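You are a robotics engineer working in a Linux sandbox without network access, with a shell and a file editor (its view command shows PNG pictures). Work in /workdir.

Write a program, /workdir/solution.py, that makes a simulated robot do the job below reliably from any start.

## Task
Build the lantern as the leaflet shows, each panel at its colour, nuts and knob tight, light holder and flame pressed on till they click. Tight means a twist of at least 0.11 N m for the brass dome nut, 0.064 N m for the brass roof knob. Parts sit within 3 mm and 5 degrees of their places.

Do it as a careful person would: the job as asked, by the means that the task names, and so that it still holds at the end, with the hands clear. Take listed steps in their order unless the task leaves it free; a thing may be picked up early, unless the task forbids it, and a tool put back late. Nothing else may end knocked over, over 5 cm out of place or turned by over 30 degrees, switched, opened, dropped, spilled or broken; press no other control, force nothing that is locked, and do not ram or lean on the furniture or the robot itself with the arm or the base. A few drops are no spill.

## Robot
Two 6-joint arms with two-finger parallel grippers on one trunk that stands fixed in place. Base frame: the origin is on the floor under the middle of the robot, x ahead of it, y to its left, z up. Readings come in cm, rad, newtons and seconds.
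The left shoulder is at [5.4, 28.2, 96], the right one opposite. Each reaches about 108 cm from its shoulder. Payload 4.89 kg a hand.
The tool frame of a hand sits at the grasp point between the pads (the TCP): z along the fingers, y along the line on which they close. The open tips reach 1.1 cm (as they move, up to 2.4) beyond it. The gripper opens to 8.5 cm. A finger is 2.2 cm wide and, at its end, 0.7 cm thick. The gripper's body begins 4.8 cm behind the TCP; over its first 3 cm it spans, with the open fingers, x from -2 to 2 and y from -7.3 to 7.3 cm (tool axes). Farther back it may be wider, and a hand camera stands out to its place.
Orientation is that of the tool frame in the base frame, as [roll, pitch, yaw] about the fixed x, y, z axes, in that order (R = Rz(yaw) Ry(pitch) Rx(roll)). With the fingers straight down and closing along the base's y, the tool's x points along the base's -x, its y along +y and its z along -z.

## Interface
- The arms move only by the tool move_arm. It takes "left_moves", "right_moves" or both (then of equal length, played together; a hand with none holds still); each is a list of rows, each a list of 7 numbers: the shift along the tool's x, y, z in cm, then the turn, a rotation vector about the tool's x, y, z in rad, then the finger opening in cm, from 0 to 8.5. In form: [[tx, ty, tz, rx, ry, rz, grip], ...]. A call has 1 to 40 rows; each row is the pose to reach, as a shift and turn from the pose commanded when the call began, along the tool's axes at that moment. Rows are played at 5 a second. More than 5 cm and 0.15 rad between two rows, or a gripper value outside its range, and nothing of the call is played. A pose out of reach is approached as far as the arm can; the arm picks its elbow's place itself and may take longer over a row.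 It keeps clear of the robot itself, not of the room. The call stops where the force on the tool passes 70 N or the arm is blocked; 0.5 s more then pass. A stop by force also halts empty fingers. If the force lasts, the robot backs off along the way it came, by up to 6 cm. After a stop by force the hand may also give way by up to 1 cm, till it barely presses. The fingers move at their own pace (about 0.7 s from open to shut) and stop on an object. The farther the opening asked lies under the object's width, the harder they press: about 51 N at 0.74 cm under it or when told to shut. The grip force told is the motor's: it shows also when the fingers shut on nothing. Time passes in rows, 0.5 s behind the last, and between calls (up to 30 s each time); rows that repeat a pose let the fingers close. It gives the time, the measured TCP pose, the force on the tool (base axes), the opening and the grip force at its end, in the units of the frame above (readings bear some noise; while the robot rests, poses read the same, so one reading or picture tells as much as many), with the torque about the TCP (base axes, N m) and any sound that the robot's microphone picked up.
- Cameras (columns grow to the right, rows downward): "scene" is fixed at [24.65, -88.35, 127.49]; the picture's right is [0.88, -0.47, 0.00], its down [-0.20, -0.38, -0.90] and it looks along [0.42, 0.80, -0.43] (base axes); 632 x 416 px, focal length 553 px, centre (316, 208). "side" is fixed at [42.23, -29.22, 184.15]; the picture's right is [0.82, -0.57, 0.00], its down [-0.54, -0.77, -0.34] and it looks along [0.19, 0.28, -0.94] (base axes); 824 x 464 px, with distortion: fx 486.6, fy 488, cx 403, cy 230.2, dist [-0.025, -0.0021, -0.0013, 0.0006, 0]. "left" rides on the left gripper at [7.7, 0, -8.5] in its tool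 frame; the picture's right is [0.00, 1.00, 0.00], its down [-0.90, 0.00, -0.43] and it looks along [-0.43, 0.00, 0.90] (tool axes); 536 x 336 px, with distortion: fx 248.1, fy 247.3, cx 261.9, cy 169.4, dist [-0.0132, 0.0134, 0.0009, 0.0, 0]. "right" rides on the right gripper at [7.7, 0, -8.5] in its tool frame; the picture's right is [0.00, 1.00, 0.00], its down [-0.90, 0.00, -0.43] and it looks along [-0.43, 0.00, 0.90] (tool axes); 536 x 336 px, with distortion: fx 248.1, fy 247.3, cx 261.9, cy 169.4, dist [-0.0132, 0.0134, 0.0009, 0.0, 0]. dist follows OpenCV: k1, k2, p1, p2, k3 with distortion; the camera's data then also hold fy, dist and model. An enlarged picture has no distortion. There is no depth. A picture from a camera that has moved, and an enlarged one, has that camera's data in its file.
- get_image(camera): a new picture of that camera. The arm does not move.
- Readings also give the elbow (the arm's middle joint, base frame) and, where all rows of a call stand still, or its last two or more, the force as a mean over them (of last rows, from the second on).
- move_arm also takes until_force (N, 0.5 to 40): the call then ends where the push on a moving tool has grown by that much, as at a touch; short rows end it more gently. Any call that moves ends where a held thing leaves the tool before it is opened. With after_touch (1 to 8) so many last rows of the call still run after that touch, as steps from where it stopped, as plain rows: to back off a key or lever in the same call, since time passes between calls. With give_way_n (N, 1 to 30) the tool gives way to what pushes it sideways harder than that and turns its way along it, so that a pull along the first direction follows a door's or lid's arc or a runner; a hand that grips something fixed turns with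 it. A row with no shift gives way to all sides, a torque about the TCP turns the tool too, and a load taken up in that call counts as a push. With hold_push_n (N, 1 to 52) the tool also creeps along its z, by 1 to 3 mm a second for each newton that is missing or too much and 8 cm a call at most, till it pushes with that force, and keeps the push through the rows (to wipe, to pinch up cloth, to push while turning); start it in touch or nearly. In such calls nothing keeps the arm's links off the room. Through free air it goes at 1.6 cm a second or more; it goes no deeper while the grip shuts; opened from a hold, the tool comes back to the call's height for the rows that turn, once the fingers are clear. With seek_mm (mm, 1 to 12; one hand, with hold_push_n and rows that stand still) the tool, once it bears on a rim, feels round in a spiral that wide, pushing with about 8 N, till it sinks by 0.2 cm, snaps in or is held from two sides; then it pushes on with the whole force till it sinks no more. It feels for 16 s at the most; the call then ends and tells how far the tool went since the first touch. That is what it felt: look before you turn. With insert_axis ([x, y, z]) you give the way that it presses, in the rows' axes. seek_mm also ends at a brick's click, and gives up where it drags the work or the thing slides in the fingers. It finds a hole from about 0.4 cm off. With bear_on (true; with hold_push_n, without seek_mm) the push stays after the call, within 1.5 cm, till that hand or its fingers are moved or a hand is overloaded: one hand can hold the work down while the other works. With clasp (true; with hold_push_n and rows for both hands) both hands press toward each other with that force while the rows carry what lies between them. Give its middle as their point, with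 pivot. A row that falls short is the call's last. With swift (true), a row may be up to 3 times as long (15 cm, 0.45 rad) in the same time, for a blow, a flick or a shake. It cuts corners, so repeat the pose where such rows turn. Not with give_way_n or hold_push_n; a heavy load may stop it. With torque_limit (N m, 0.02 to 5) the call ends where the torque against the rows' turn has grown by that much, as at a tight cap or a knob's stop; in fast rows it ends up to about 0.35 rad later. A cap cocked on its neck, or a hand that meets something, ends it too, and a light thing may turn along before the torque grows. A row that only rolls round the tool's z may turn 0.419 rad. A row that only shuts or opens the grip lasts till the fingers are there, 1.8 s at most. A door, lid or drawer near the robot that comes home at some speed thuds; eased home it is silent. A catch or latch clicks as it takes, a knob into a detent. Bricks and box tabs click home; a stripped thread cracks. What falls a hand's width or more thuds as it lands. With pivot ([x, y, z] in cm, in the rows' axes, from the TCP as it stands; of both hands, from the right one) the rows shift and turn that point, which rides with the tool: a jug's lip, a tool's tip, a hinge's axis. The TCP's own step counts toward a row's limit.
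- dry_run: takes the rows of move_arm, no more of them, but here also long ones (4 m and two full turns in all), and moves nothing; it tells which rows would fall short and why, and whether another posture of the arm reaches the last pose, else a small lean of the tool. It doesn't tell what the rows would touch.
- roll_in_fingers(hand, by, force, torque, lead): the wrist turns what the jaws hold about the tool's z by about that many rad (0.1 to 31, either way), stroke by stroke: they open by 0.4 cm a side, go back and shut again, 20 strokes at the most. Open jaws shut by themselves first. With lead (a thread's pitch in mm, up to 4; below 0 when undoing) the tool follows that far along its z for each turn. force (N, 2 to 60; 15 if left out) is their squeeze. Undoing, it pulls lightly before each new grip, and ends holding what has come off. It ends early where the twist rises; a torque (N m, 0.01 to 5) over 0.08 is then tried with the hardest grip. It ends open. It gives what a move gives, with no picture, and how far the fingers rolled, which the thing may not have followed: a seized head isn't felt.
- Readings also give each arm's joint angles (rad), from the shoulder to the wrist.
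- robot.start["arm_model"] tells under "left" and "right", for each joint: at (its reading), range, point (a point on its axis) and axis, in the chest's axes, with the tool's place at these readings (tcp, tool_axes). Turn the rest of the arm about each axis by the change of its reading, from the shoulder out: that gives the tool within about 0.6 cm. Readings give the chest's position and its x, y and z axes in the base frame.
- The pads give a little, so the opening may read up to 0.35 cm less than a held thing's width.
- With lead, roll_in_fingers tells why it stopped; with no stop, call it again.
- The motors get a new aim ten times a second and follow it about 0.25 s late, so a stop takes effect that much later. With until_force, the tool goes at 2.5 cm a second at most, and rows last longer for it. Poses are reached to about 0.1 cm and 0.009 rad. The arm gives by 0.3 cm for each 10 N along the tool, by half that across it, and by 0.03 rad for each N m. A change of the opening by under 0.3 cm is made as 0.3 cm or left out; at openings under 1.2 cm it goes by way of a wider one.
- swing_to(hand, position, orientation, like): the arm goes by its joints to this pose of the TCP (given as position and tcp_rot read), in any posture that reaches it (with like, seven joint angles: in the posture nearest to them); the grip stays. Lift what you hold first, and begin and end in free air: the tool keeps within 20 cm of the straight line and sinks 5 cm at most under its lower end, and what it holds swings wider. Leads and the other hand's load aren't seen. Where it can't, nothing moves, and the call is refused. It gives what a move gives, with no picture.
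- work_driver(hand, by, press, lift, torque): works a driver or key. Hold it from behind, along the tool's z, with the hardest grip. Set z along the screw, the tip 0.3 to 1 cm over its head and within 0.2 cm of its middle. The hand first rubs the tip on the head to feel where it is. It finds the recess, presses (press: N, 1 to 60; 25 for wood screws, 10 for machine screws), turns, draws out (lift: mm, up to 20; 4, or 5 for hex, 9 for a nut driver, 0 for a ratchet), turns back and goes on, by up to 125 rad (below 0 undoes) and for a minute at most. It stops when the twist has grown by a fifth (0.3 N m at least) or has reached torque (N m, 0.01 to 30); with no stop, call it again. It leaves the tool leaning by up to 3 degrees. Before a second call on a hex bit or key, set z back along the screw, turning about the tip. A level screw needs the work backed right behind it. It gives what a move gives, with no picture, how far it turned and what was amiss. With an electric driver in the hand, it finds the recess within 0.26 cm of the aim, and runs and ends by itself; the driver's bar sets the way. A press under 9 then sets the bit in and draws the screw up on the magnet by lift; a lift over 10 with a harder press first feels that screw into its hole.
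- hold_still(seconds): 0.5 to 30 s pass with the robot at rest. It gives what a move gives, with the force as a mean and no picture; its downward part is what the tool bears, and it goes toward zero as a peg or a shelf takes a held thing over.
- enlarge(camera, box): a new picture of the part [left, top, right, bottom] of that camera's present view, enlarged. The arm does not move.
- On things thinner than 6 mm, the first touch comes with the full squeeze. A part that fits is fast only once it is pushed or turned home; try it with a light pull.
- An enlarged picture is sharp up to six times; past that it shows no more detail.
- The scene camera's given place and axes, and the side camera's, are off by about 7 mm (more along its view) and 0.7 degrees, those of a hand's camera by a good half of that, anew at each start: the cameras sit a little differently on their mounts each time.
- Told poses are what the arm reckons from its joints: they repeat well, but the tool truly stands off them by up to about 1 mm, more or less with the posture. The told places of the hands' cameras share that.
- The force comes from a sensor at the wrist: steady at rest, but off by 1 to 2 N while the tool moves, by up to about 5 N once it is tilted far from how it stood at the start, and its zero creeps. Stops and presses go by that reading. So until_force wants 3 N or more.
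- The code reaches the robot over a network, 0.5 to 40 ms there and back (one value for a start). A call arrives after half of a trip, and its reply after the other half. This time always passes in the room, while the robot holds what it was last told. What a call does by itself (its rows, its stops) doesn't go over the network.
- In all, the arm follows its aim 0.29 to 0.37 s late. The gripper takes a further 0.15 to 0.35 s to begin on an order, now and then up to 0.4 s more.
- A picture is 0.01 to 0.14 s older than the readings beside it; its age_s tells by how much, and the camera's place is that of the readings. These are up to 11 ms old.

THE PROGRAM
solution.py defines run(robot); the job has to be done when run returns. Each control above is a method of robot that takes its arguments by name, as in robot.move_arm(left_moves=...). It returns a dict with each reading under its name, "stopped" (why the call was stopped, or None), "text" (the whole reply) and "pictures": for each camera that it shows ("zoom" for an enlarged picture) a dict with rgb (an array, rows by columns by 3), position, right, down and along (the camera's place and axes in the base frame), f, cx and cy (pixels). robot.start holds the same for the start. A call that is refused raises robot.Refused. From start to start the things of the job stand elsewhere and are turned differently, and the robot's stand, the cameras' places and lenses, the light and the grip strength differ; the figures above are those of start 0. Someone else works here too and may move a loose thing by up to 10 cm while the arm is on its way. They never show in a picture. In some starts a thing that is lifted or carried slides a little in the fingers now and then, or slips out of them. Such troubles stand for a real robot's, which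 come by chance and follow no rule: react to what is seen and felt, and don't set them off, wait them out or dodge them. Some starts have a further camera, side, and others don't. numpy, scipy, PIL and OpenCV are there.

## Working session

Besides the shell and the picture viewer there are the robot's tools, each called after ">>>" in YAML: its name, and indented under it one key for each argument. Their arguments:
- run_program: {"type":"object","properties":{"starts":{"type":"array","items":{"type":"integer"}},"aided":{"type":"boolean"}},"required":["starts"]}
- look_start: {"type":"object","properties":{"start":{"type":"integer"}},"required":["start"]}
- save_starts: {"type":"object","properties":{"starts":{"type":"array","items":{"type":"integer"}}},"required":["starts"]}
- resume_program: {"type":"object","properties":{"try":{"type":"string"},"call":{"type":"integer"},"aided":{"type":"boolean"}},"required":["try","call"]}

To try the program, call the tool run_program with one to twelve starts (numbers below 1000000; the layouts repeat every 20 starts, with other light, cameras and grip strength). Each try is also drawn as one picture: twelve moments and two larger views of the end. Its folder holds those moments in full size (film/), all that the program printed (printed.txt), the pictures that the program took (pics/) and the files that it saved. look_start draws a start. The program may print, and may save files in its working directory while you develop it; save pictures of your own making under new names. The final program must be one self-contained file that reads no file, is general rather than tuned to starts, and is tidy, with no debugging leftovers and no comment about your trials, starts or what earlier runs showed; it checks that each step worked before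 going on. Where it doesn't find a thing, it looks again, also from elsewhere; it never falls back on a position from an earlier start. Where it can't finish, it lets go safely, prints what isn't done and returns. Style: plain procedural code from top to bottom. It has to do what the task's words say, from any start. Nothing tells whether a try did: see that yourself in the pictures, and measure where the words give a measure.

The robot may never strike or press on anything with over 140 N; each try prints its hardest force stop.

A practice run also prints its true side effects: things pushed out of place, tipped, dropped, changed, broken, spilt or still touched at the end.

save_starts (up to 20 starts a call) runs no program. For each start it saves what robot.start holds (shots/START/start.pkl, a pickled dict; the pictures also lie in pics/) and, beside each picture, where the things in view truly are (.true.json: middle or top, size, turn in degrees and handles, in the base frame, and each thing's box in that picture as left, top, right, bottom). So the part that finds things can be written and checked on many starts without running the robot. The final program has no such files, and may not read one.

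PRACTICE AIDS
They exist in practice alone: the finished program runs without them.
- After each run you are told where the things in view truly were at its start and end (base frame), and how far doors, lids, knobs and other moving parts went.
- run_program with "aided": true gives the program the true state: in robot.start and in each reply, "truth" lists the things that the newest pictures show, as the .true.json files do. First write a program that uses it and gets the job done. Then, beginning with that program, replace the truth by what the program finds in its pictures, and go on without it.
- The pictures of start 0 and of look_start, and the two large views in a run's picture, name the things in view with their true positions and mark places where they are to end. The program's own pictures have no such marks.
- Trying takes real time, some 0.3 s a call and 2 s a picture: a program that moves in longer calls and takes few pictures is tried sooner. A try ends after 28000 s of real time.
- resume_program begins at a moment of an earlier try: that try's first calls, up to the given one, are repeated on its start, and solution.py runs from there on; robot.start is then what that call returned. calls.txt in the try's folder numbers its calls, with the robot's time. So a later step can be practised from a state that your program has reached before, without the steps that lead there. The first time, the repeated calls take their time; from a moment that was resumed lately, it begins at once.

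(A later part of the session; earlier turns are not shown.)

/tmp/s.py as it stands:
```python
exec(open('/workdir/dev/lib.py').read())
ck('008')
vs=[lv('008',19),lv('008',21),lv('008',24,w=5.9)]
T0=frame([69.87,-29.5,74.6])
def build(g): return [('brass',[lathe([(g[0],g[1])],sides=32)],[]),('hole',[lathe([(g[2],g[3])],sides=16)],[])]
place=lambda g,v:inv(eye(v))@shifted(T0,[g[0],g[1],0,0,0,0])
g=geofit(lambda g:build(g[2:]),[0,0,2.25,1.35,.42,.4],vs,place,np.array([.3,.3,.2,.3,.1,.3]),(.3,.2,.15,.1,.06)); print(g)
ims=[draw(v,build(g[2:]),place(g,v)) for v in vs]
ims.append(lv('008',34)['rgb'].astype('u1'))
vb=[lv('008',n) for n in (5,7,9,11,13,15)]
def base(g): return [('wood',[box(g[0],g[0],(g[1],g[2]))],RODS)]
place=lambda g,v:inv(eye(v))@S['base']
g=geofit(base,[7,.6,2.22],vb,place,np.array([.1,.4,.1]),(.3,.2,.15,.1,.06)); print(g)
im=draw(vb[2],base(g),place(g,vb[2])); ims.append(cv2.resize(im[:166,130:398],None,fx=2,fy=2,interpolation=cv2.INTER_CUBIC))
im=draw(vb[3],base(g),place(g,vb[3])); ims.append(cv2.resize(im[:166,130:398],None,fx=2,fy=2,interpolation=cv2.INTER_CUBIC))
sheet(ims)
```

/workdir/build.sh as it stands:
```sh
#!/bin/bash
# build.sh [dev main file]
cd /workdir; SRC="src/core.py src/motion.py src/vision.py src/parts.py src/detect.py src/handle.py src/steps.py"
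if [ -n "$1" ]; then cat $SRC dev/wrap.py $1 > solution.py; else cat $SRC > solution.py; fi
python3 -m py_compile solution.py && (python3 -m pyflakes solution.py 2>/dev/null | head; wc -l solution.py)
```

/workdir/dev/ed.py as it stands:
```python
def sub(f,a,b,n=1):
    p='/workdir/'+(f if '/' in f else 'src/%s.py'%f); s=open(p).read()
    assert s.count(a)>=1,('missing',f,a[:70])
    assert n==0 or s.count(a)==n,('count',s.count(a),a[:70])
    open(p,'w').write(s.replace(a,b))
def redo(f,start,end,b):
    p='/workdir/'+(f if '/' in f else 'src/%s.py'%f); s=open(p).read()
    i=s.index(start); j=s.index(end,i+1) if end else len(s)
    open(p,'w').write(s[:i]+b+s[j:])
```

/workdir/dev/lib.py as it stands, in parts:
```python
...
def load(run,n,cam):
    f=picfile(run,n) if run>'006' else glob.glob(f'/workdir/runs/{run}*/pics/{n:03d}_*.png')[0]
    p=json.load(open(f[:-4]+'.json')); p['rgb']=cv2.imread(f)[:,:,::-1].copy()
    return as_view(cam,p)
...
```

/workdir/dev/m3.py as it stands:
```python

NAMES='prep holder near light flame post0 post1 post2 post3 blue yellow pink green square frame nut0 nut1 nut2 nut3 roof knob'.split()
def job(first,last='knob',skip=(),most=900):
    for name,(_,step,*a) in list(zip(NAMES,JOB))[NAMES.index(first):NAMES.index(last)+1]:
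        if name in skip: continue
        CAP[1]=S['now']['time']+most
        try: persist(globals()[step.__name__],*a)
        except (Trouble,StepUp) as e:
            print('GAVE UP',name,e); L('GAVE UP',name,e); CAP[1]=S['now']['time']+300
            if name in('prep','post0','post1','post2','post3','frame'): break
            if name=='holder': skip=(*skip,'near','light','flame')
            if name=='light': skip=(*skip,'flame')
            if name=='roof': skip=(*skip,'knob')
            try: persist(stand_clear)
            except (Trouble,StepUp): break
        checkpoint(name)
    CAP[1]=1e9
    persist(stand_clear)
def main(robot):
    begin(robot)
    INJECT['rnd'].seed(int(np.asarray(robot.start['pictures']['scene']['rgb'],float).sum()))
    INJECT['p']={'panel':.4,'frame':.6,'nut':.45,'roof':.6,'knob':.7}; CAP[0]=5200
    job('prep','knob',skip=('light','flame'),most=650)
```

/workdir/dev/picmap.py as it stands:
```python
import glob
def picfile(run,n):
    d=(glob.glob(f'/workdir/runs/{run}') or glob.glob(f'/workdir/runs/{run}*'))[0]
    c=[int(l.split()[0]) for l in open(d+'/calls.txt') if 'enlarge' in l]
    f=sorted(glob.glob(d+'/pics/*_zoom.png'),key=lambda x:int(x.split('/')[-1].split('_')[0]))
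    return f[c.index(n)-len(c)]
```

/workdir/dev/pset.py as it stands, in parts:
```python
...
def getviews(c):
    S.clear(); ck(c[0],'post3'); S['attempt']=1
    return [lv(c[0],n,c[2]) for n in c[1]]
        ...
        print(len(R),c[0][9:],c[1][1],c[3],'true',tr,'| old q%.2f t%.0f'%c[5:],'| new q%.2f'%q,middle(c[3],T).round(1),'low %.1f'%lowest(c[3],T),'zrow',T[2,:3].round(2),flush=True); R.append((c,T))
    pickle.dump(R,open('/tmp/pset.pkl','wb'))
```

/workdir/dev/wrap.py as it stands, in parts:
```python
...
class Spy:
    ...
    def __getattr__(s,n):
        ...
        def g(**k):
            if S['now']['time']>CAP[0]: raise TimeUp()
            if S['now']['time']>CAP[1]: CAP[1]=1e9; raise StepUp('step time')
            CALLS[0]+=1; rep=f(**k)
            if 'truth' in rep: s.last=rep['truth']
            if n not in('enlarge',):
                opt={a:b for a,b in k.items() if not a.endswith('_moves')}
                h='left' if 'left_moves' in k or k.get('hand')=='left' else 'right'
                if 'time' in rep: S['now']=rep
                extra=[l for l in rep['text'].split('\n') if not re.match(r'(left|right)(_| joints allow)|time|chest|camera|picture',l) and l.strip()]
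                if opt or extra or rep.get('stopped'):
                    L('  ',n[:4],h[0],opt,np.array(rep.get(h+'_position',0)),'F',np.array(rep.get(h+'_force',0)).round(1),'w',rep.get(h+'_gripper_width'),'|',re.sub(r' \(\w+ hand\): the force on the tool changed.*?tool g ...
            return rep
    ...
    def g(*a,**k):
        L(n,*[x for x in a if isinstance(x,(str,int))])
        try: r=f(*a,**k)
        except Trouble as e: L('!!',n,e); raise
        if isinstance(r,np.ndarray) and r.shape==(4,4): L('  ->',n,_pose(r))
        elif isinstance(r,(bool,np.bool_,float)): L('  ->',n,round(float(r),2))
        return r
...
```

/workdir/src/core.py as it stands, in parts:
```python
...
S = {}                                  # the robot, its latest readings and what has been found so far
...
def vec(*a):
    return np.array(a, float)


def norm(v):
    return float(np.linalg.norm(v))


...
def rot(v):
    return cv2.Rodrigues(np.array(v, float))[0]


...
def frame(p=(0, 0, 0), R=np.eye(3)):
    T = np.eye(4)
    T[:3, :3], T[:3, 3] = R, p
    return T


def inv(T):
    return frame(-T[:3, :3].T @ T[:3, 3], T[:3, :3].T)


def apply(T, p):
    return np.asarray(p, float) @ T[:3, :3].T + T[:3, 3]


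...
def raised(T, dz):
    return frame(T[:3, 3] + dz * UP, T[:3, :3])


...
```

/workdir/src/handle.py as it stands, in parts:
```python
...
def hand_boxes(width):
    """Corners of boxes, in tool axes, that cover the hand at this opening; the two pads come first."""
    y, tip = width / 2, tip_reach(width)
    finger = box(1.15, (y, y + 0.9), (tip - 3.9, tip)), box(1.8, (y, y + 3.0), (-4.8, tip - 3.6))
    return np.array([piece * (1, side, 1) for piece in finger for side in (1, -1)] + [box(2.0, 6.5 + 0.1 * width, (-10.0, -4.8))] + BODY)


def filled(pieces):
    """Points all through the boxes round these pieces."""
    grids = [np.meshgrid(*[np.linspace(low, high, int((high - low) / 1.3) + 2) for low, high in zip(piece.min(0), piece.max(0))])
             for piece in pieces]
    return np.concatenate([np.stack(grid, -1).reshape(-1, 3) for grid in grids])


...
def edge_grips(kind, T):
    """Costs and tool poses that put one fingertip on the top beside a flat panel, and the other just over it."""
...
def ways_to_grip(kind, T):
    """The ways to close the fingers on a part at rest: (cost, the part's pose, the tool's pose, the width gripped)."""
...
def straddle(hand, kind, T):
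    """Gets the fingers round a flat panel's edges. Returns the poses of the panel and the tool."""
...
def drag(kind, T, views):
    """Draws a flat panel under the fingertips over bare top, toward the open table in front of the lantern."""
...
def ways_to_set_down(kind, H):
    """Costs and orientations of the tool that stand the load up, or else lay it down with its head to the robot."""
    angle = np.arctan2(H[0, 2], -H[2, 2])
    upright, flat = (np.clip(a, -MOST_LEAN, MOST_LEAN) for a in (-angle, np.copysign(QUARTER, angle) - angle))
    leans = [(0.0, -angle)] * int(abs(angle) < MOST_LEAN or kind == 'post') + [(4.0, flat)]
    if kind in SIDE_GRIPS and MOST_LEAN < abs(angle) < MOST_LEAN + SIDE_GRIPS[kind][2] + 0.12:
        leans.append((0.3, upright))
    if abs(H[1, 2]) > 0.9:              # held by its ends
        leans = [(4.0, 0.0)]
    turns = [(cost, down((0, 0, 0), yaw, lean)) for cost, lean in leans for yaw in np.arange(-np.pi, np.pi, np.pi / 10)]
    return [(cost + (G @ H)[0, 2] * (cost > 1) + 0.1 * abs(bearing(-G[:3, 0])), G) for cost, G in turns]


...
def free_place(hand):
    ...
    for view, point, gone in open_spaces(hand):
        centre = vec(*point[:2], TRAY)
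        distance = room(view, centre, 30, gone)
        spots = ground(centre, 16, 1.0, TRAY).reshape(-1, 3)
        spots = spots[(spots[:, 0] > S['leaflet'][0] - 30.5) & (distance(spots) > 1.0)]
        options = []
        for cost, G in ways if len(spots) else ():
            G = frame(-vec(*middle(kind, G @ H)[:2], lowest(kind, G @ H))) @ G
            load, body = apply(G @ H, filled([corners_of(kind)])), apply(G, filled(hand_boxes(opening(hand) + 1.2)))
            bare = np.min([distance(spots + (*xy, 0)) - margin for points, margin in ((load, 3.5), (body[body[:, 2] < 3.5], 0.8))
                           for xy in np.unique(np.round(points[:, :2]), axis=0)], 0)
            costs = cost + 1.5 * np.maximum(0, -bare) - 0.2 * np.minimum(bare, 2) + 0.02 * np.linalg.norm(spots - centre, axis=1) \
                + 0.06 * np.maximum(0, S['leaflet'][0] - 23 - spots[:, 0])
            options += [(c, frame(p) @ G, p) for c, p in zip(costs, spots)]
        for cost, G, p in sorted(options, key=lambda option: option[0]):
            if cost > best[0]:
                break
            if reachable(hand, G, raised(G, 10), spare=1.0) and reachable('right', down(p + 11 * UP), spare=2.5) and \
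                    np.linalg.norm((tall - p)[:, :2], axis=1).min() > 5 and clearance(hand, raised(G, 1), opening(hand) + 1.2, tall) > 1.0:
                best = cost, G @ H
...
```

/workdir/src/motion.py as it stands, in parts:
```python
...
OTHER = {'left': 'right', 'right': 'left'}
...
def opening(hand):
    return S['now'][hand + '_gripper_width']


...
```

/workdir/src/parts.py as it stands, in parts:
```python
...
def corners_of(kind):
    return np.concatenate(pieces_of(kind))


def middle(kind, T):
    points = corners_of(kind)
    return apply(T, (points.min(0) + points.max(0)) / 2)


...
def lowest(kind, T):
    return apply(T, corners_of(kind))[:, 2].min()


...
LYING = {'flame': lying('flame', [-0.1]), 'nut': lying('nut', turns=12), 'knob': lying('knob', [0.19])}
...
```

```bash
cd /workdir && cat smoke.py | head -70; ps aux | grep smoke | head -3; cat /tmp/bash_jobs.1000/0cb75d65ca9f/stdout | tail -5
```

```text
"""runs solution.py on a mock robot to catch plain programming errors; smoke.py [trouble rate] [seeds]"""
import sys,os,pickle,random,inspect,numpy as np,io,contextlib
from scipy.spatial.transform import Rotation
rate=float(sys.argv[1]) if len(sys.argv)>1 else 0; seeds=int(sys.argv[2]) if len(sys.argv)>2 else 1
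src=open('/workdir/solution.py').read(); os.makedirs('/tmp/smoke',exist_ok=True); os.chdir('/tmp/smoke')
hit=set()
def tracer(fr,ev,arg):
    if fr.f_code.co_filename!='solution.py' or fr.f_code.co_name in FAST: return None
    def loc(fr,ev,arg):
        hit.add(fr.f_lineno); return loc
    return loc
FAST={'vec','norm','unit','wrap','rot','rotvec','rz','frame','inv','apply','bearing','level','posture','<genexpr>','<lambda>','reachable','hand_gap','hand_boxes','filled','box','lowest','clearance','<listcomp>','down','middle','corners_of','pieces_of','tips_at','tip_reach','sample','raised','shifted'}
def callers(): 
    f=sys._getframe(); out=[]
    while f: out.append(f); f=f.f_back
    return out
for seed in range(seeds):
    rnd=random.Random(seed); G={}; exec(compile(src,'solution.py','exec'),G); S=G['S']
    frame,apply,rz,vec=G['frame'],G['apply'],G['rz'],G['vec']
    start=pickle.load(open('/workdir/shots/0/start.pkl','rb')); B=vec(74+8*(seed%2),-12,74)
    start['truth']=[dict(name='lantern base',centre=[*B[:2],81.9],yaw=-90,tilt=0,foot_top_z=[74,89.7])]
    class Fake:
        class Refused(Exception): pass
        def __init__(s):
            s.start=start; s.T={h:frame(start[h+'_position'],Rotation.from_euler('xyz',start[h+'_tcp_rot']).as_matrix()) for h in('left','right')}
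            s.w={'left':8.5,'right':8.5}; s.hold={'left':0,'right':0}; s.t=0
        def rep(s,stopped=None,text=''):
            s.t+=1; r={'time':s.t,'stopped':stopped,'text':text,'pictures':{}}
            for h,T in s.T.items():
                r.update({h+'_position':list(T[:3,3]),h+'_tcp_rot':list(Rotation.from_matrix(T[:3,:3]).as_euler('xyz')),h+'_gripper_width':s.w[h],h+'_force':[0,0,0],h+'_gripper_force':50*bool(s.hold[h]),h+'_wrist_torque':[0,0,0]})
            return r
        def move_arm(s,**k):
            stop=None; fs=callers(); names=[f.f_code.co_name for f in fs]
            for h in('left','right'):
                rows=k.get(h+'_moves')
                if not rows: continue
                assert 1<=len(rows)<=40 and all(type(x) is float for r in rows for x in r),rows
                prev=np.zeros(7)
                for r in np.array(rows):
                    assert np.linalg.norm(r[:3]-prev[:3])<=5 and (Rotation.from_rotvec(r[3:6]).inv()*Rotation.from_rotvec(prev[3:6])).magnitude()<=.1501 and 0<=r[6]<=8.5,(r,prev); prev=r
                r=np.array(rows[-1])
                if 'until_force' in k and 'lower' in names:
                    up=fs[names.index('lower')+1]; n=up.f_code.co_name
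                    if n in('set_down','press') or n=='seat' and 'twist' in up.f_locals or rnd.random()<rate*3:
                        d=2.5 if n=='set_down' else .6; stop='touch'; r[:3]*=max(0,1-d/max(np.linalg.norm(r[:3]),d))
                s.T[h]=s.T[h]@frame(r[:3],G['rot'](r[3:6]))
                if 'close_on' in names and fs[names.index('close_on')].f_locals['hand']==h: s.hold[h]=fs[names.index('close_on')].f_locals['width']
                if r[6]>min(8.4,s.hold[h]+.1): s.hold[h]=0
                if s.hold[h] and S['held',h] and rnd.random()<rate: s.hold[h]=0; stop='the held thing left the tool'
                s.w[h]=max(r[6],s.hold[h])
            return s.rep(stop,'heard: snap' if k.get('hold_push_n',0)>20 else '')
        def roll_in_fingers(s,**k):
            s.hold['right']=0; s.w['right']=2.6
            return s.rep(None if rnd.random()<.4 else 'the twist at the wrist rose to the torque asked for')
        def hold_still(s,**k): return s.rep()
        def enlarge(s,camera,box):
            assert 0<=box[0]<box[2]<=536 and 0<=box[1]<box[3]<=336,box
            r=s.rep(); E=s.T[camera]@S['mount',camera]
            r['pictures']['zoom']=dict(rgb=np.full((84,134,3),120,'u1'),position=E[:3,3],right=E[:3,0],down=E[:3,1],along=E[:3,2],f=62,cx=67,cy=42); return r
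    def fit(model,place,spread,views,reaches=None,x=None):
        for v in views:
            T=place(np.zeros(len(spread)),v); G['outline'](v,model[0][1],model[0][2],T)
        return np.zeros(len(spread)),(.9 if rnd.random()>rate else .1)
    AT={'base':(0,0),'holder':(-6,-16),'light':(-5,-25),'flame':(0,-32),'post':(-10,25),'frame':(7,-21),'roof':(7,-36),'nut':(-11,-21),'knob':(-6,-40),'green':(-12,41),'pink':(-5,41),'yellow':(2,41),'blue':(8,41)}
    def detect(view,kind,rests,centre,radius):
        if centre[2]>75: return []
        p=B+(*AT[kind],0 if kind=='base' else .6)
        if kind=='post' and rnd.random()<.4: p=p+(0,12,0)
        if S['last'] is not None and radius==13: p=vec(*centre[:2],74.3)
        if S['attempt'] and radius==13 and max(abs((p-B)[:2]))<14: p=B+(-10,rnd.choice((15,-17)),0)
agent    13812  0.0  0.0   4320  2596 ?        S    21:55   0:00 grep smoke
25 ye rel [-6. 32.  2.] t0.4 drag r by [-1.7 -3.1] at [-3.9 -2.7 -1. ] z[ 0.  0. -1.] t0.0
34 bl rel [16.  8.  0.] t0.1 drag r by [-3.4  0.7] at [-3.3  3.6  0. ] z[ 0.  0. -1.] t0.1
35 pi rel [12.  9.  0.] t0.2 drag r by [-1.1  3.3] at [-1.   2.6  0.1] z[ 0.  0. -1.] t0.0
45 ye rel [-3. 12.  1.] t0.4 drag r by [-1.   3.4] at [-1.2  2.5  0.1] z[ 0.  0. -1.] t0.0
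2073 solution.py
```

```bash
cd /workdir && kill -- -$(cat /tmp/bash_jobs.1000/0cb75d65ca9f/pid); sed -n 70,200p smoke.py; timeout 100 python3 -u -c "
import faulthandler,sys; faulthandler.dump_traceback_later(30,repeat=True)
sys.argv=['smoke.py','0.01','4']; exec(open('smoke.py').read())" 2>&1 | grep -v "not run" | cut -c1-110 | head -50
```

```text
        if S['attempt'] and radius==13 and max(abs((p-B)[:2]))<14: p=B+(-10,rnd.choice((15,-17)),0)
        T=rests[12 if kind in G['SIDES'] else 0]
        if kind in('flame','knob') and S['last'] is None: T=G['LYING'][kind][rnd.randrange(16)]
        elif S['attempt'] and 'take_stock' not in [f.f_code.co_name for f in callers()]: T=rnd.choice(G['FALLEN'].get(kind,rests)[:20])
        if S['last'] is not None and radius==13 and G['lowest'](kind,S['last'])<75: T=frame(R=S['last'][:3,:3]); T=G['raised'](T,-G['lowest'](kind,T))
        want[0]=frame(p-G['middle'](kind,T)*(1,1,0))@T
        return [(.8,want[0])] if rnd.random()>rate else []
    want=[None]
    def match(views,kind,rests,p,half):
        f=next((f for f in callers() if f.f_code.co_name=='examine'),None)
        return [(.8,f.f_locals['guess'])] if f else [(.8,want[0])]
    def agreement(kind,T,views):
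        fs=callers(); want=next(f for f in fs if f.f_code.co_name=='examine').f_locals['kind']
        return .7*(kind==want)+rnd.random()*.1
    for n,f in dict(fit=fit,detect=detect,match=match,agreement=agreement).items():
        G[{'fit':'_fit','detect':'_detect','agreement':'_agree'}.get(n,n) if '_fit' in G else n]=f
    if '_fit' in G: G['cv2'].imwrite=lambda *a:0
    sys.settrace(tracer)
    try: G['run'](Fake())
    finally: sys.settrace(None)
    if '_fit' in G and 'Traceback' in open('log.txt').read(): print(open('log.txt').read()[-900:])
L=src.split('\n'); a=next(i for i,l in enumerate(L) if 'getting about' in l); b=next((i for i,l in enumerate(L) if 'dev instrumentation' in l),len(L))
import dis,types
lines=set()
def walk(c):
    if c.co_name not in FAST and c.co_name!='<module>': lines.update(l for _,_,l in c.co_lines() if l and l!=c.co_firstlineno)
    if c.co_name not in FAST:
        for k in c.co_consts:
            if isinstance(k,types.CodeType): walk(k)
walk(compile(src,'solution.py','exec'))
for i in sorted(lines-hit):
    if a<i<=b and 'raise Trouble' not in L[i-1]: print('not run',i,L[i-1].strip()[:90])
Timeout (0:00:30)!
Thread 0x00007f88c3b1b780 (most recent call first):
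  File "solution.py", line 734 in box_gap
  File "solution.py", line 740 in hand_gap
  File "solution.py", line 748 in clearance
  File "solution.py", line 1379 in free_place
  File "solution.py", line 1969 in g
  File "solution.py", line 1392 in set_down
  File "solution.py", line 1969 in g
  File "solution.py", line 1493 in fetch
  File "solution.py", line 1801 in screw_on
  File "solution.py", line 1969 in g
  File "solution.py", line 1833 in put_knob
  File "solution.py", line 1969 in g
  File "solution.py", line 1857 in persist
  File "solution.py", line 2057 in job
  File "solution.py", line 2073 in main
  File "solution.py", line 2044 in run
  File "<string>", line 88 in <module>
  File "<string>", line 3 in <module>
Timeout (0:00:30)!
Thread 0x00007f88c3b1b780 (most recent call first):
  File "solution.py", line 735 in box_gap
  File "solution.py", line 740 in hand_gap
  File "solution.py", line 748 in clearance
  File "solution.py", line 1379 in free_place
  File "solution.py", line 1969 in g
  File "solution.py", line 1392 in set_down
  File "solution.py", line 1969 in g
  File "solution.py", line 1493 in fetch
  File "solution.py", line 1801 in screw_on
  File "solution.py", line 1969 in g
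  File "solution.py", line 1833 in put_knob
  File "solution.py", line 1969 in g
  File "solution.py", line 1857 in persist
  File "solution.py", line 2057 in job
  File "solution.py", line 2073 in main
  File "solution.py", line 2044 in run
  File "<string>", line 88 in <module>
  File "<string>", line 3 in <module>
Timeout (0:00:30)!
Thread 0x00007f88c3b1b780 (most recent call first):
  File "solution.py", line 735 in box_gap
  File "solution.py", line 740 in hand_gap
  File "solution.py", line 748 in clearance
  File "solution.py", line 1379 in free_place
  File "solution.py", line 1969 in g
  File "solution.py", line 1392 in set_down
  File "solution.py", line 1969 in g
```

```bash
cd /workdir && python3 - <<'E'
exec(open('/workdir/dev/ed.py').read())
sub('handle',"""            load, body = apply(G @ H, filled([corners_of(kind)])), apply(G, filled(hand_boxes(opening(hand) + 1.2)))
""","""            load, body = apply(G @ H, filled([corners_of(kind)])), apply(G, filled(hand_boxes(opening(hand) + 1.2)))
            if apply(G, hand_boxes(opening(hand) + 1.2)[2:])[..., 2].min() < 0:
                continue
""")
E
cat > /tmp/t2.py <<'E'
import os; os.environ['PARTS']='core motion vision parts detect handle steps'
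exec(open('/workdir/dev/lib.py').read())
for kind in ('flame','nut','knob'):
    T=LYING[kind][0]; seen_=set()
    for cost,P,G,w in sorted(ways_to_grip(kind,T),key=lambda g:g[0])[:60]:
        H=inv(G)@P; ang=round(float(np.arctan2(H[0,2],-H[2,2])),2)
        if (ang,w) in seen_ or abs(H[1,2])>.05: continue
        seen_.add((ang,w)); s=''
        for c,M in ways_to_set_down(kind,H)[::20]:
            M=frame(-vec(*middle(kind,M@H)[:2],lowest(kind,M@H)))@M
            s+=' | c%.1f up%.2f body %.2f pads %.2f'%(c,(M@H)[2,2],apply(M,hand_boxes(w+1.2)[2:])[...,2].min(),apply(M,hand_boxes(w+1.2)[:2])[...,2].min())
        print(kind,'cost %.2f ang'%cost,ang,s)
E
python3 /tmp/t2.py
```

```text
flame cost 0.00 ang 1.25  | c5.3 up-0.00 body 3.43 pads 0.22 | c0.6 up0.98 body 1.15 pads -0.08
flame cost 0.06 ang 0.97  | c0.3 up1.00 body 1.36 pads -0.13 | c5.3 up0.00 body 2.78 pads 0.18
flame cost 0.10 ang 0.77  | c0.3 up1.00 body 2.14 pads 0.01 | c5.3 up0.00 body 1.37 pads 0.15
flame cost 1.20 ang -1.25  | c3.3 up-0.00 body 3.43 pads 0.22 | c0.6 up0.98 body -2.17 pads -0.08
flame cost 1.21 ang 1.32  | c5.3 up-0.00 body 3.55 pads 0.22 | c0.6 up0.96 body 1.16 pads -0.07
flame cost 1.21 ang -1.32  | c3.3 up-0.00 body 3.55 pads 0.22 | c0.6 up0.96 body -2.17 pads -0.07
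flame cost 1.26 ang -0.97  | c0.3 up1.00 body -1.19 pads -0.13 | c3.3 up0.00 body 2.78 pads 0.18
flame cost 1.28 ang 1.67  | c5.3 up0.00 body 3.54 pads 0.02
flame cost 1.28 ang -1.67  | c3.3 up0.00 body 3.54 pads 0.02
flame cost 1.30 ang -0.77  | c0.3 up1.00 body 1.61 pads 0.01 | c3.3 up0.00 body 2.19 pads 0.15
flame cost 1.35 ang 2.02  | c5.3 up0.00 body 2.96 pads 0.00
flame cost 1.35 ang -2.02  | c3.3 up0.00 body 2.96 pads 0.00
flame cost 1.40 ang 2.27  | c5.3 up0.00 body 2.33 pads -0.00
flame cost 1.40 ang -2.27  | c3.3 up0.00 body 2.33 pads -0.00
flame cost 1.46 ang 2.57  | c5.3 up-0.00 body 1.40 pads -0.00
flame cost 1.46 ang -2.57  | c3.3 up-0.00 body -1.44 pads -0.00
nut cost 0.00 ang 1.3  | c5.3 up0.00 body 3.47 pads 0.18 | c0.6 up0.97 body 1.43 pads 0.21
nut cost 0.02 ang 1.22  | c5.3 up-0.00 body 3.33 pads 0.17 | c0.6 up0.99 body 1.43 pads 0.21
nut cost 0.09 ang 0.87  | c0.3 up1.00 body 2.09 pads 0.27 | c5.3 up0.00 body 2.48 pads 0.14
nut cost 0.13 ang 0.67  | c0.3 up1.00 body 2.86 pads 0.44 | c5.3 up-0.00 body -0.00 pads 0.13
nut cost 1.20 ang -1.3  | c3.3 up0.00 body 3.47 pads 0.18 | c0.6 up0.97 body -1.90 pads 0.21
nut cost 1.22 ang -1.22  | c3.3 up-0.00 body 3.33 pads 0.17 | c0.6 up0.99 body -1.90 pads 0.21
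nut cost 1.25 ang 1.57  | c5.3 up0.00 body 3.79 pads 0.19
nut cost 1.25 ang -1.57  | c3.3 up0.00 body 3.79 pads 0.19
nut cost 1.29 ang -0.87  | c0.3 up1.00 body 0.52 pads 0.27 | c3.3 up0.00 body 2.48 pads 0.14
nut cost 1.32 ang 1.92  | c5.3 up0.00 body 3.33 pads 0.17
nut cost 1.32 ang -1.92  | c3.3 up0.00 body 3.33 pads 0.17
nut cost 1.33 ang -0.67  | c0.3 up1.00 body 2.86 pads 0.44 | c3.3 up-0.00 body 1.85 pads 0.13
nut cost 1.37 ang 2.17  | c5.3 up0.00 body 2.76 pads 0.15
nut cost 1.37 ang -2.17  | c3.3 up0.00 body 2.76 pads 0.15
nut cost 1.43 ang 2.47  | c5.3 up0.00 body 1.85 pads 0.13
nut cost 1.43 ang -2.47  | c3.3 up0.00 body -0.00 pads 0.13
knob cost 0.00 ang 1.1  | c5.3 up0.00 body 2.89 pads -0.03 | c0.6 up1.00 body 1.84 pads 0.62
knob cost 0.01 ang 1.03  | c0.3 up1.00 body 1.93 pads 0.64 | c5.3 up-0.00 body 2.72 pads -0.03
knob cost 0.08 ang 0.68  | c0.3 up1.00 body 3.38 pads 0.99 | c5.3 up0.00 body -0.05 pads -0.02
knob cost 0.12 ang 0.48  | c0.3 up1.00 body 4.11 pads 1.22 | c5.3 up0.04 body -2.11 pads 0.02
knob cost 1.20 ang -1.1  | c3.3 up0.00 body 2.89 pads -0.03 | c0.6 up1.00 body -1.52 pads 0.62
knob cost 1.21 ang -1.03  | c0.3 up1.00 body -1.24 pads 0.64 | c3.3 up-0.00 body 2.72 pads -0.03
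knob cost 1.26 ang 1.38  | c5.3 up0.00 body 3.40 pads -0.01
knob cost 1.26 ang -1.38  | c3.3 up0.00 body 3.40 pads -0.01
knob cost 1.28 ang -0.68  | c0.3 up1.00 body 3.38 pads 0.99 | c3.3 up0.00 body 1.74 pads -0.02
knob cost 1.32 ang -0.48  | c0.3 up1.00 body 4.11 pads 1.22 | c3.3 up0.04 body 1.24 pads 0.02
knob cost 1.33 ang 1.73  | c5.3 up0.00 body 3.84 pads 0.39
knob cost 1.33 ang -1.73  | c3.3 up0.00 body 3.84 pads 0.39
knob cost 1.38 ang 1.98  | c5.3 up0.00 body 3.39 pads 0.35
knob cost 1.38 ang -1.98  | c3.3 up0.00 body 3.39 pads 0.35
knob cost 1.44 ang 2.28  | c5.3 up-0.00 body 2.59 pads 0.28
knob cost 1.44 ang -2.28  | c3.3 up-0.00 body 2.59 pads 0.28
```

```bash
cd /workdir && ./build.sh dev/m3.py && (time timeout 400 python3 -u smoke.py 0.01 4) 2>&1 | cut -c1-140 | tail -42
```

```text
2075 solution.py
not run 1707 goals = all_round(raised(flatten(*refined(('holder', on_base(BASE_FLOOR)))), 1.8), 24)
not run 1708 fetch('light', goals)
not run 1709 enter(hover(goals), 0.95)
not run 1710 lower('right', 0.9, 4.0, 0.15)
not run 1711 leave('light', on_base(2.3))
not run 1712 record('light', on_base(2.3))
not run 1716 T = flatten(*refined(('light', on_base(2.3))))
not run 1717 if not (S['clicked'] or is_there('flame', on_base(4.85))):
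not run 1718 goals = all_round(raised(T, 3.45), 24)
not run 1719 fetch('flame', goals)
not run 1720 enter(hover(goals), 0.85, 10.0)
not run 1721 lower('right', 0.7, 4.0, 0.15)
not run 1722 let_go('right')
not run 1723 click_home('flame', frame(vec(*T[:2, 3], on_base(4.68)[2, 3]), S['base'][:3, :3]), 2.05, 0
not run 1754 S['last'] = frame(4.5 * level(bearing(place[:3, 0]))) @ place
not run 1757 S['last'] = frame(4.5 * level(bearing(place[:3, 0]))) @ place
not run 1770 for a, T in twisted:
not run 1771 square = frame(T[:3, 3], post_place(a)[:3, :3])
not run 1772 G = handiest([square @ tips_at((*xy, POST_HEIGHT - 1.0), yaw + b, 0, 2.2)
not run 1773 for xy, yaw in (((0, 1.55), QUARTER), ((-1.55, 0), 0)) for b in (0, np.pi)], 3.0)
not run 1774 travel('right', raised(G, 3.5), grip=3.0)
not run 1775 settle('right', raised(G, 3.5))
not run 1776 if lower('right', 3.5) < 0.3:
not run 1777 set_fingers('right', 2.0)
not run 1778 set_fingers('right', 3.0)
not run 1876 hand_over(carrier(), [])
not run 1892 begin(robot)
not run 1893 for number, (_, step, *arguments) in enumerate(JOB):
not run 1894 try:
not run 1895 persist(step, *arguments)
not run 1896 except Trouble as trouble:
not run 1897 print('Stopped: %s. Not done: %s.' % (trouble, ', '.join(name for name, *_ in JOB[number:]
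not run 1898 break
not run 1900 print('The lantern is built.')
not run 1901 try:
not run 1902 persist(stand_clear)
not run 1903 except Trouble as trouble:
not run 1904 print('The hands could not be taken away: %s.' % trouble)

real	0m41.310s
user	0m40.098s
sys	0m0.244s
```

```bash
cd /workdir && timeout 400 python3 -u smoke.py 0.01 4 2>&1 | cut -c1-120 | awk '!/not run/ || ($3>1150 && $3<1500)' | head -40; cat > /tmp/t3.py <<'E'
# run drag and straddle through to the end on a stub
__name__='x'
exec(open('/workdir/dev/pset.py').read())
R=pickle.load(open('/tmp/pset.pkl','rb'))
class Rb:
    def move_arm(s,**k):
        h='left' if 'left_moves' in k else 'right'; rows=np.array(k[h+'_moves']); assert len(rows)<=40
        d=np.diff(np.r_[np.zeros((1,7)),rows],axis=0); assert np.linalg.norm(d[:,:3],axis=1).max()<5
        T=S['aim',h]@frame(rows[-1,:3],rot(rows[-1,3:6])); r=dict(S['now']); st=None
        if 'until_force' in k: T=raised(T,.8); st='touch'
        r.update({h+'_position':T[:3,3],h+'_tcp_rot':Rotation.from_matrix(T[:3,:3]).as_euler('xyz'),'stopped':st}); print(h,len(rows),T[:3,3],{a:b for a,b in k.items() if 'moves' not in a}); return r
c,T=R[0]; V=getviews(c); S['failed']=[]; S['robot']=Rb(); look=lambda h:V[1]
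S['now']={'text':'',**{h+k:v for h in OTHER for k,v in (('_position',S['aim',h][:3,3]),('_tcp_rot',Rotation.from_matrix(S['aim',h][:3,:3]).as_euler('xyz')),('_force',[0,0,0]),('_gripper_width',8.5))}}
print(drag('blue',T,V))
c,T=R[5]; G=edge_grips('pink',T)[0][1]; S['aim','right']=G; print(G[:3,3],[x[:3,3] for x in straddle('right','pink',T)],T[:3,3])
E
python3 /tmp/t3.py
```

```text
GAVE UP knob there is no free place to put the knob
calls 1279 cpu 12 real 12
calls 938 cpu 20 real 8
GAVE UP knob there is no free place to put the knob
calls 1174 cpu 30 real 10
calls 1145 cpu 40 real 11
not run 1236 return False
not run 1241 p, tall, options = middle(kind, T), obstacles(), []
not run 1242 turns = bearing(S['base'][:3, 0]) + np.arange(24) * np.pi / 12
not run 1243 for way in map(level, turns[::2]):
not run 1244 behind = vec(*p[:2], lowest(kind, T) + 0.15) + (((apply(T, corners_of(kind)) - p) @ way).m
not run 1245 space = box_gap(corners_of(kind)[None], apply(inv(T), tall - 2.5 * way))
not run 1246 cost = sum(norm(apply(G, 2.4 * UP) - behind) < 1.5 for G in S['failed']) - min(space, 4) -
not run 1247 options += [(cost + abs(lean), tips_at(behind + 1.1 * abs(np.sin(lean)) * UP, yaw, lean, 0
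not run 1248 for yaw in turns for lean in (0, 0.4, -0.4, 0.8, -0.8)]
not run 1249 for _, G, way in sorted(options, key=lambda option: option[0]):
not run 1250 hand = hand_with_room([frame(d * way) @ G for d in (0, 0.8, 1.6)], 0.0, tall)
not run 1251 if hand:
not run 1252 S['failed'].append(G)
not run 1253 travel(hand, raised(G, 3.0), grip=0.0)
not run 1254 if lower(hand, 3.4, 3.0, 0.25) < 1.2:
not run 1255 go(hand, raised(S['aim', hand], 0.1))
not run 1256 lower(hand, 2.8, way=way)
not run 1257 return True
not run 1258 return False
not run 1293 let_go(hand)
not run 1320 tries += [refit(slide, tip, (0.05, 0.15, 0.5, 0.005, 0.15, 0.02), COARSE[1:], -0.1) for sl
not run 1344 leans = [(4.0, 0.0)]
not run 1458 S['failed'].pop()
not run 1459 return
not run 1475 set_fingers(taker, 2.4)
not run 1476 go(taker, near, aside)
right 9 [67.87   5.217 93.36 ] {}
right 5 [67.87   5.217 79.787] {}
right 16 [67.87   5.217 76.787] {'until_force': 3.0}
right 30 [60.997  6.547 76.787] {'hold_push_n': np.float64(5.0)}
True
right 7 [61.557  1.321 75.483] {}
right 34 [61.52   2.749 75.06 ] {'hold_push_n': np.float64(6.0)}
[61.584  0.301 75.483] [array([67.468,  2.904, 74.213]), array([61.52 ,  2.749, 75.06 ])] [67.514  1.135 74.213]
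```

```bash
cd /workdir && python3 - <<'E'
exec(open('/workdir/dev/ed.py').read())
sub('handle',"or kind == 'post') + [(4.0, flat)]","or kind == 'post') + [(4.0, flat), (7.0, flat / 2)]")
E
./build.sh dev/m3.py && timeout 400 python3 -u smoke.py 0.01 4 2>&1 | grep -v "not run"; grep -B12 -m1 "no free place" /tmp/smoke/log.txt | cut -c1-160
```

```text
2075 solution.py
calls 1010 cpu 10 real 10
calls 938 cpu 18 real 8
calls 1007 cpu 28 real 10
calls 1145 cpu 38 real 11
```

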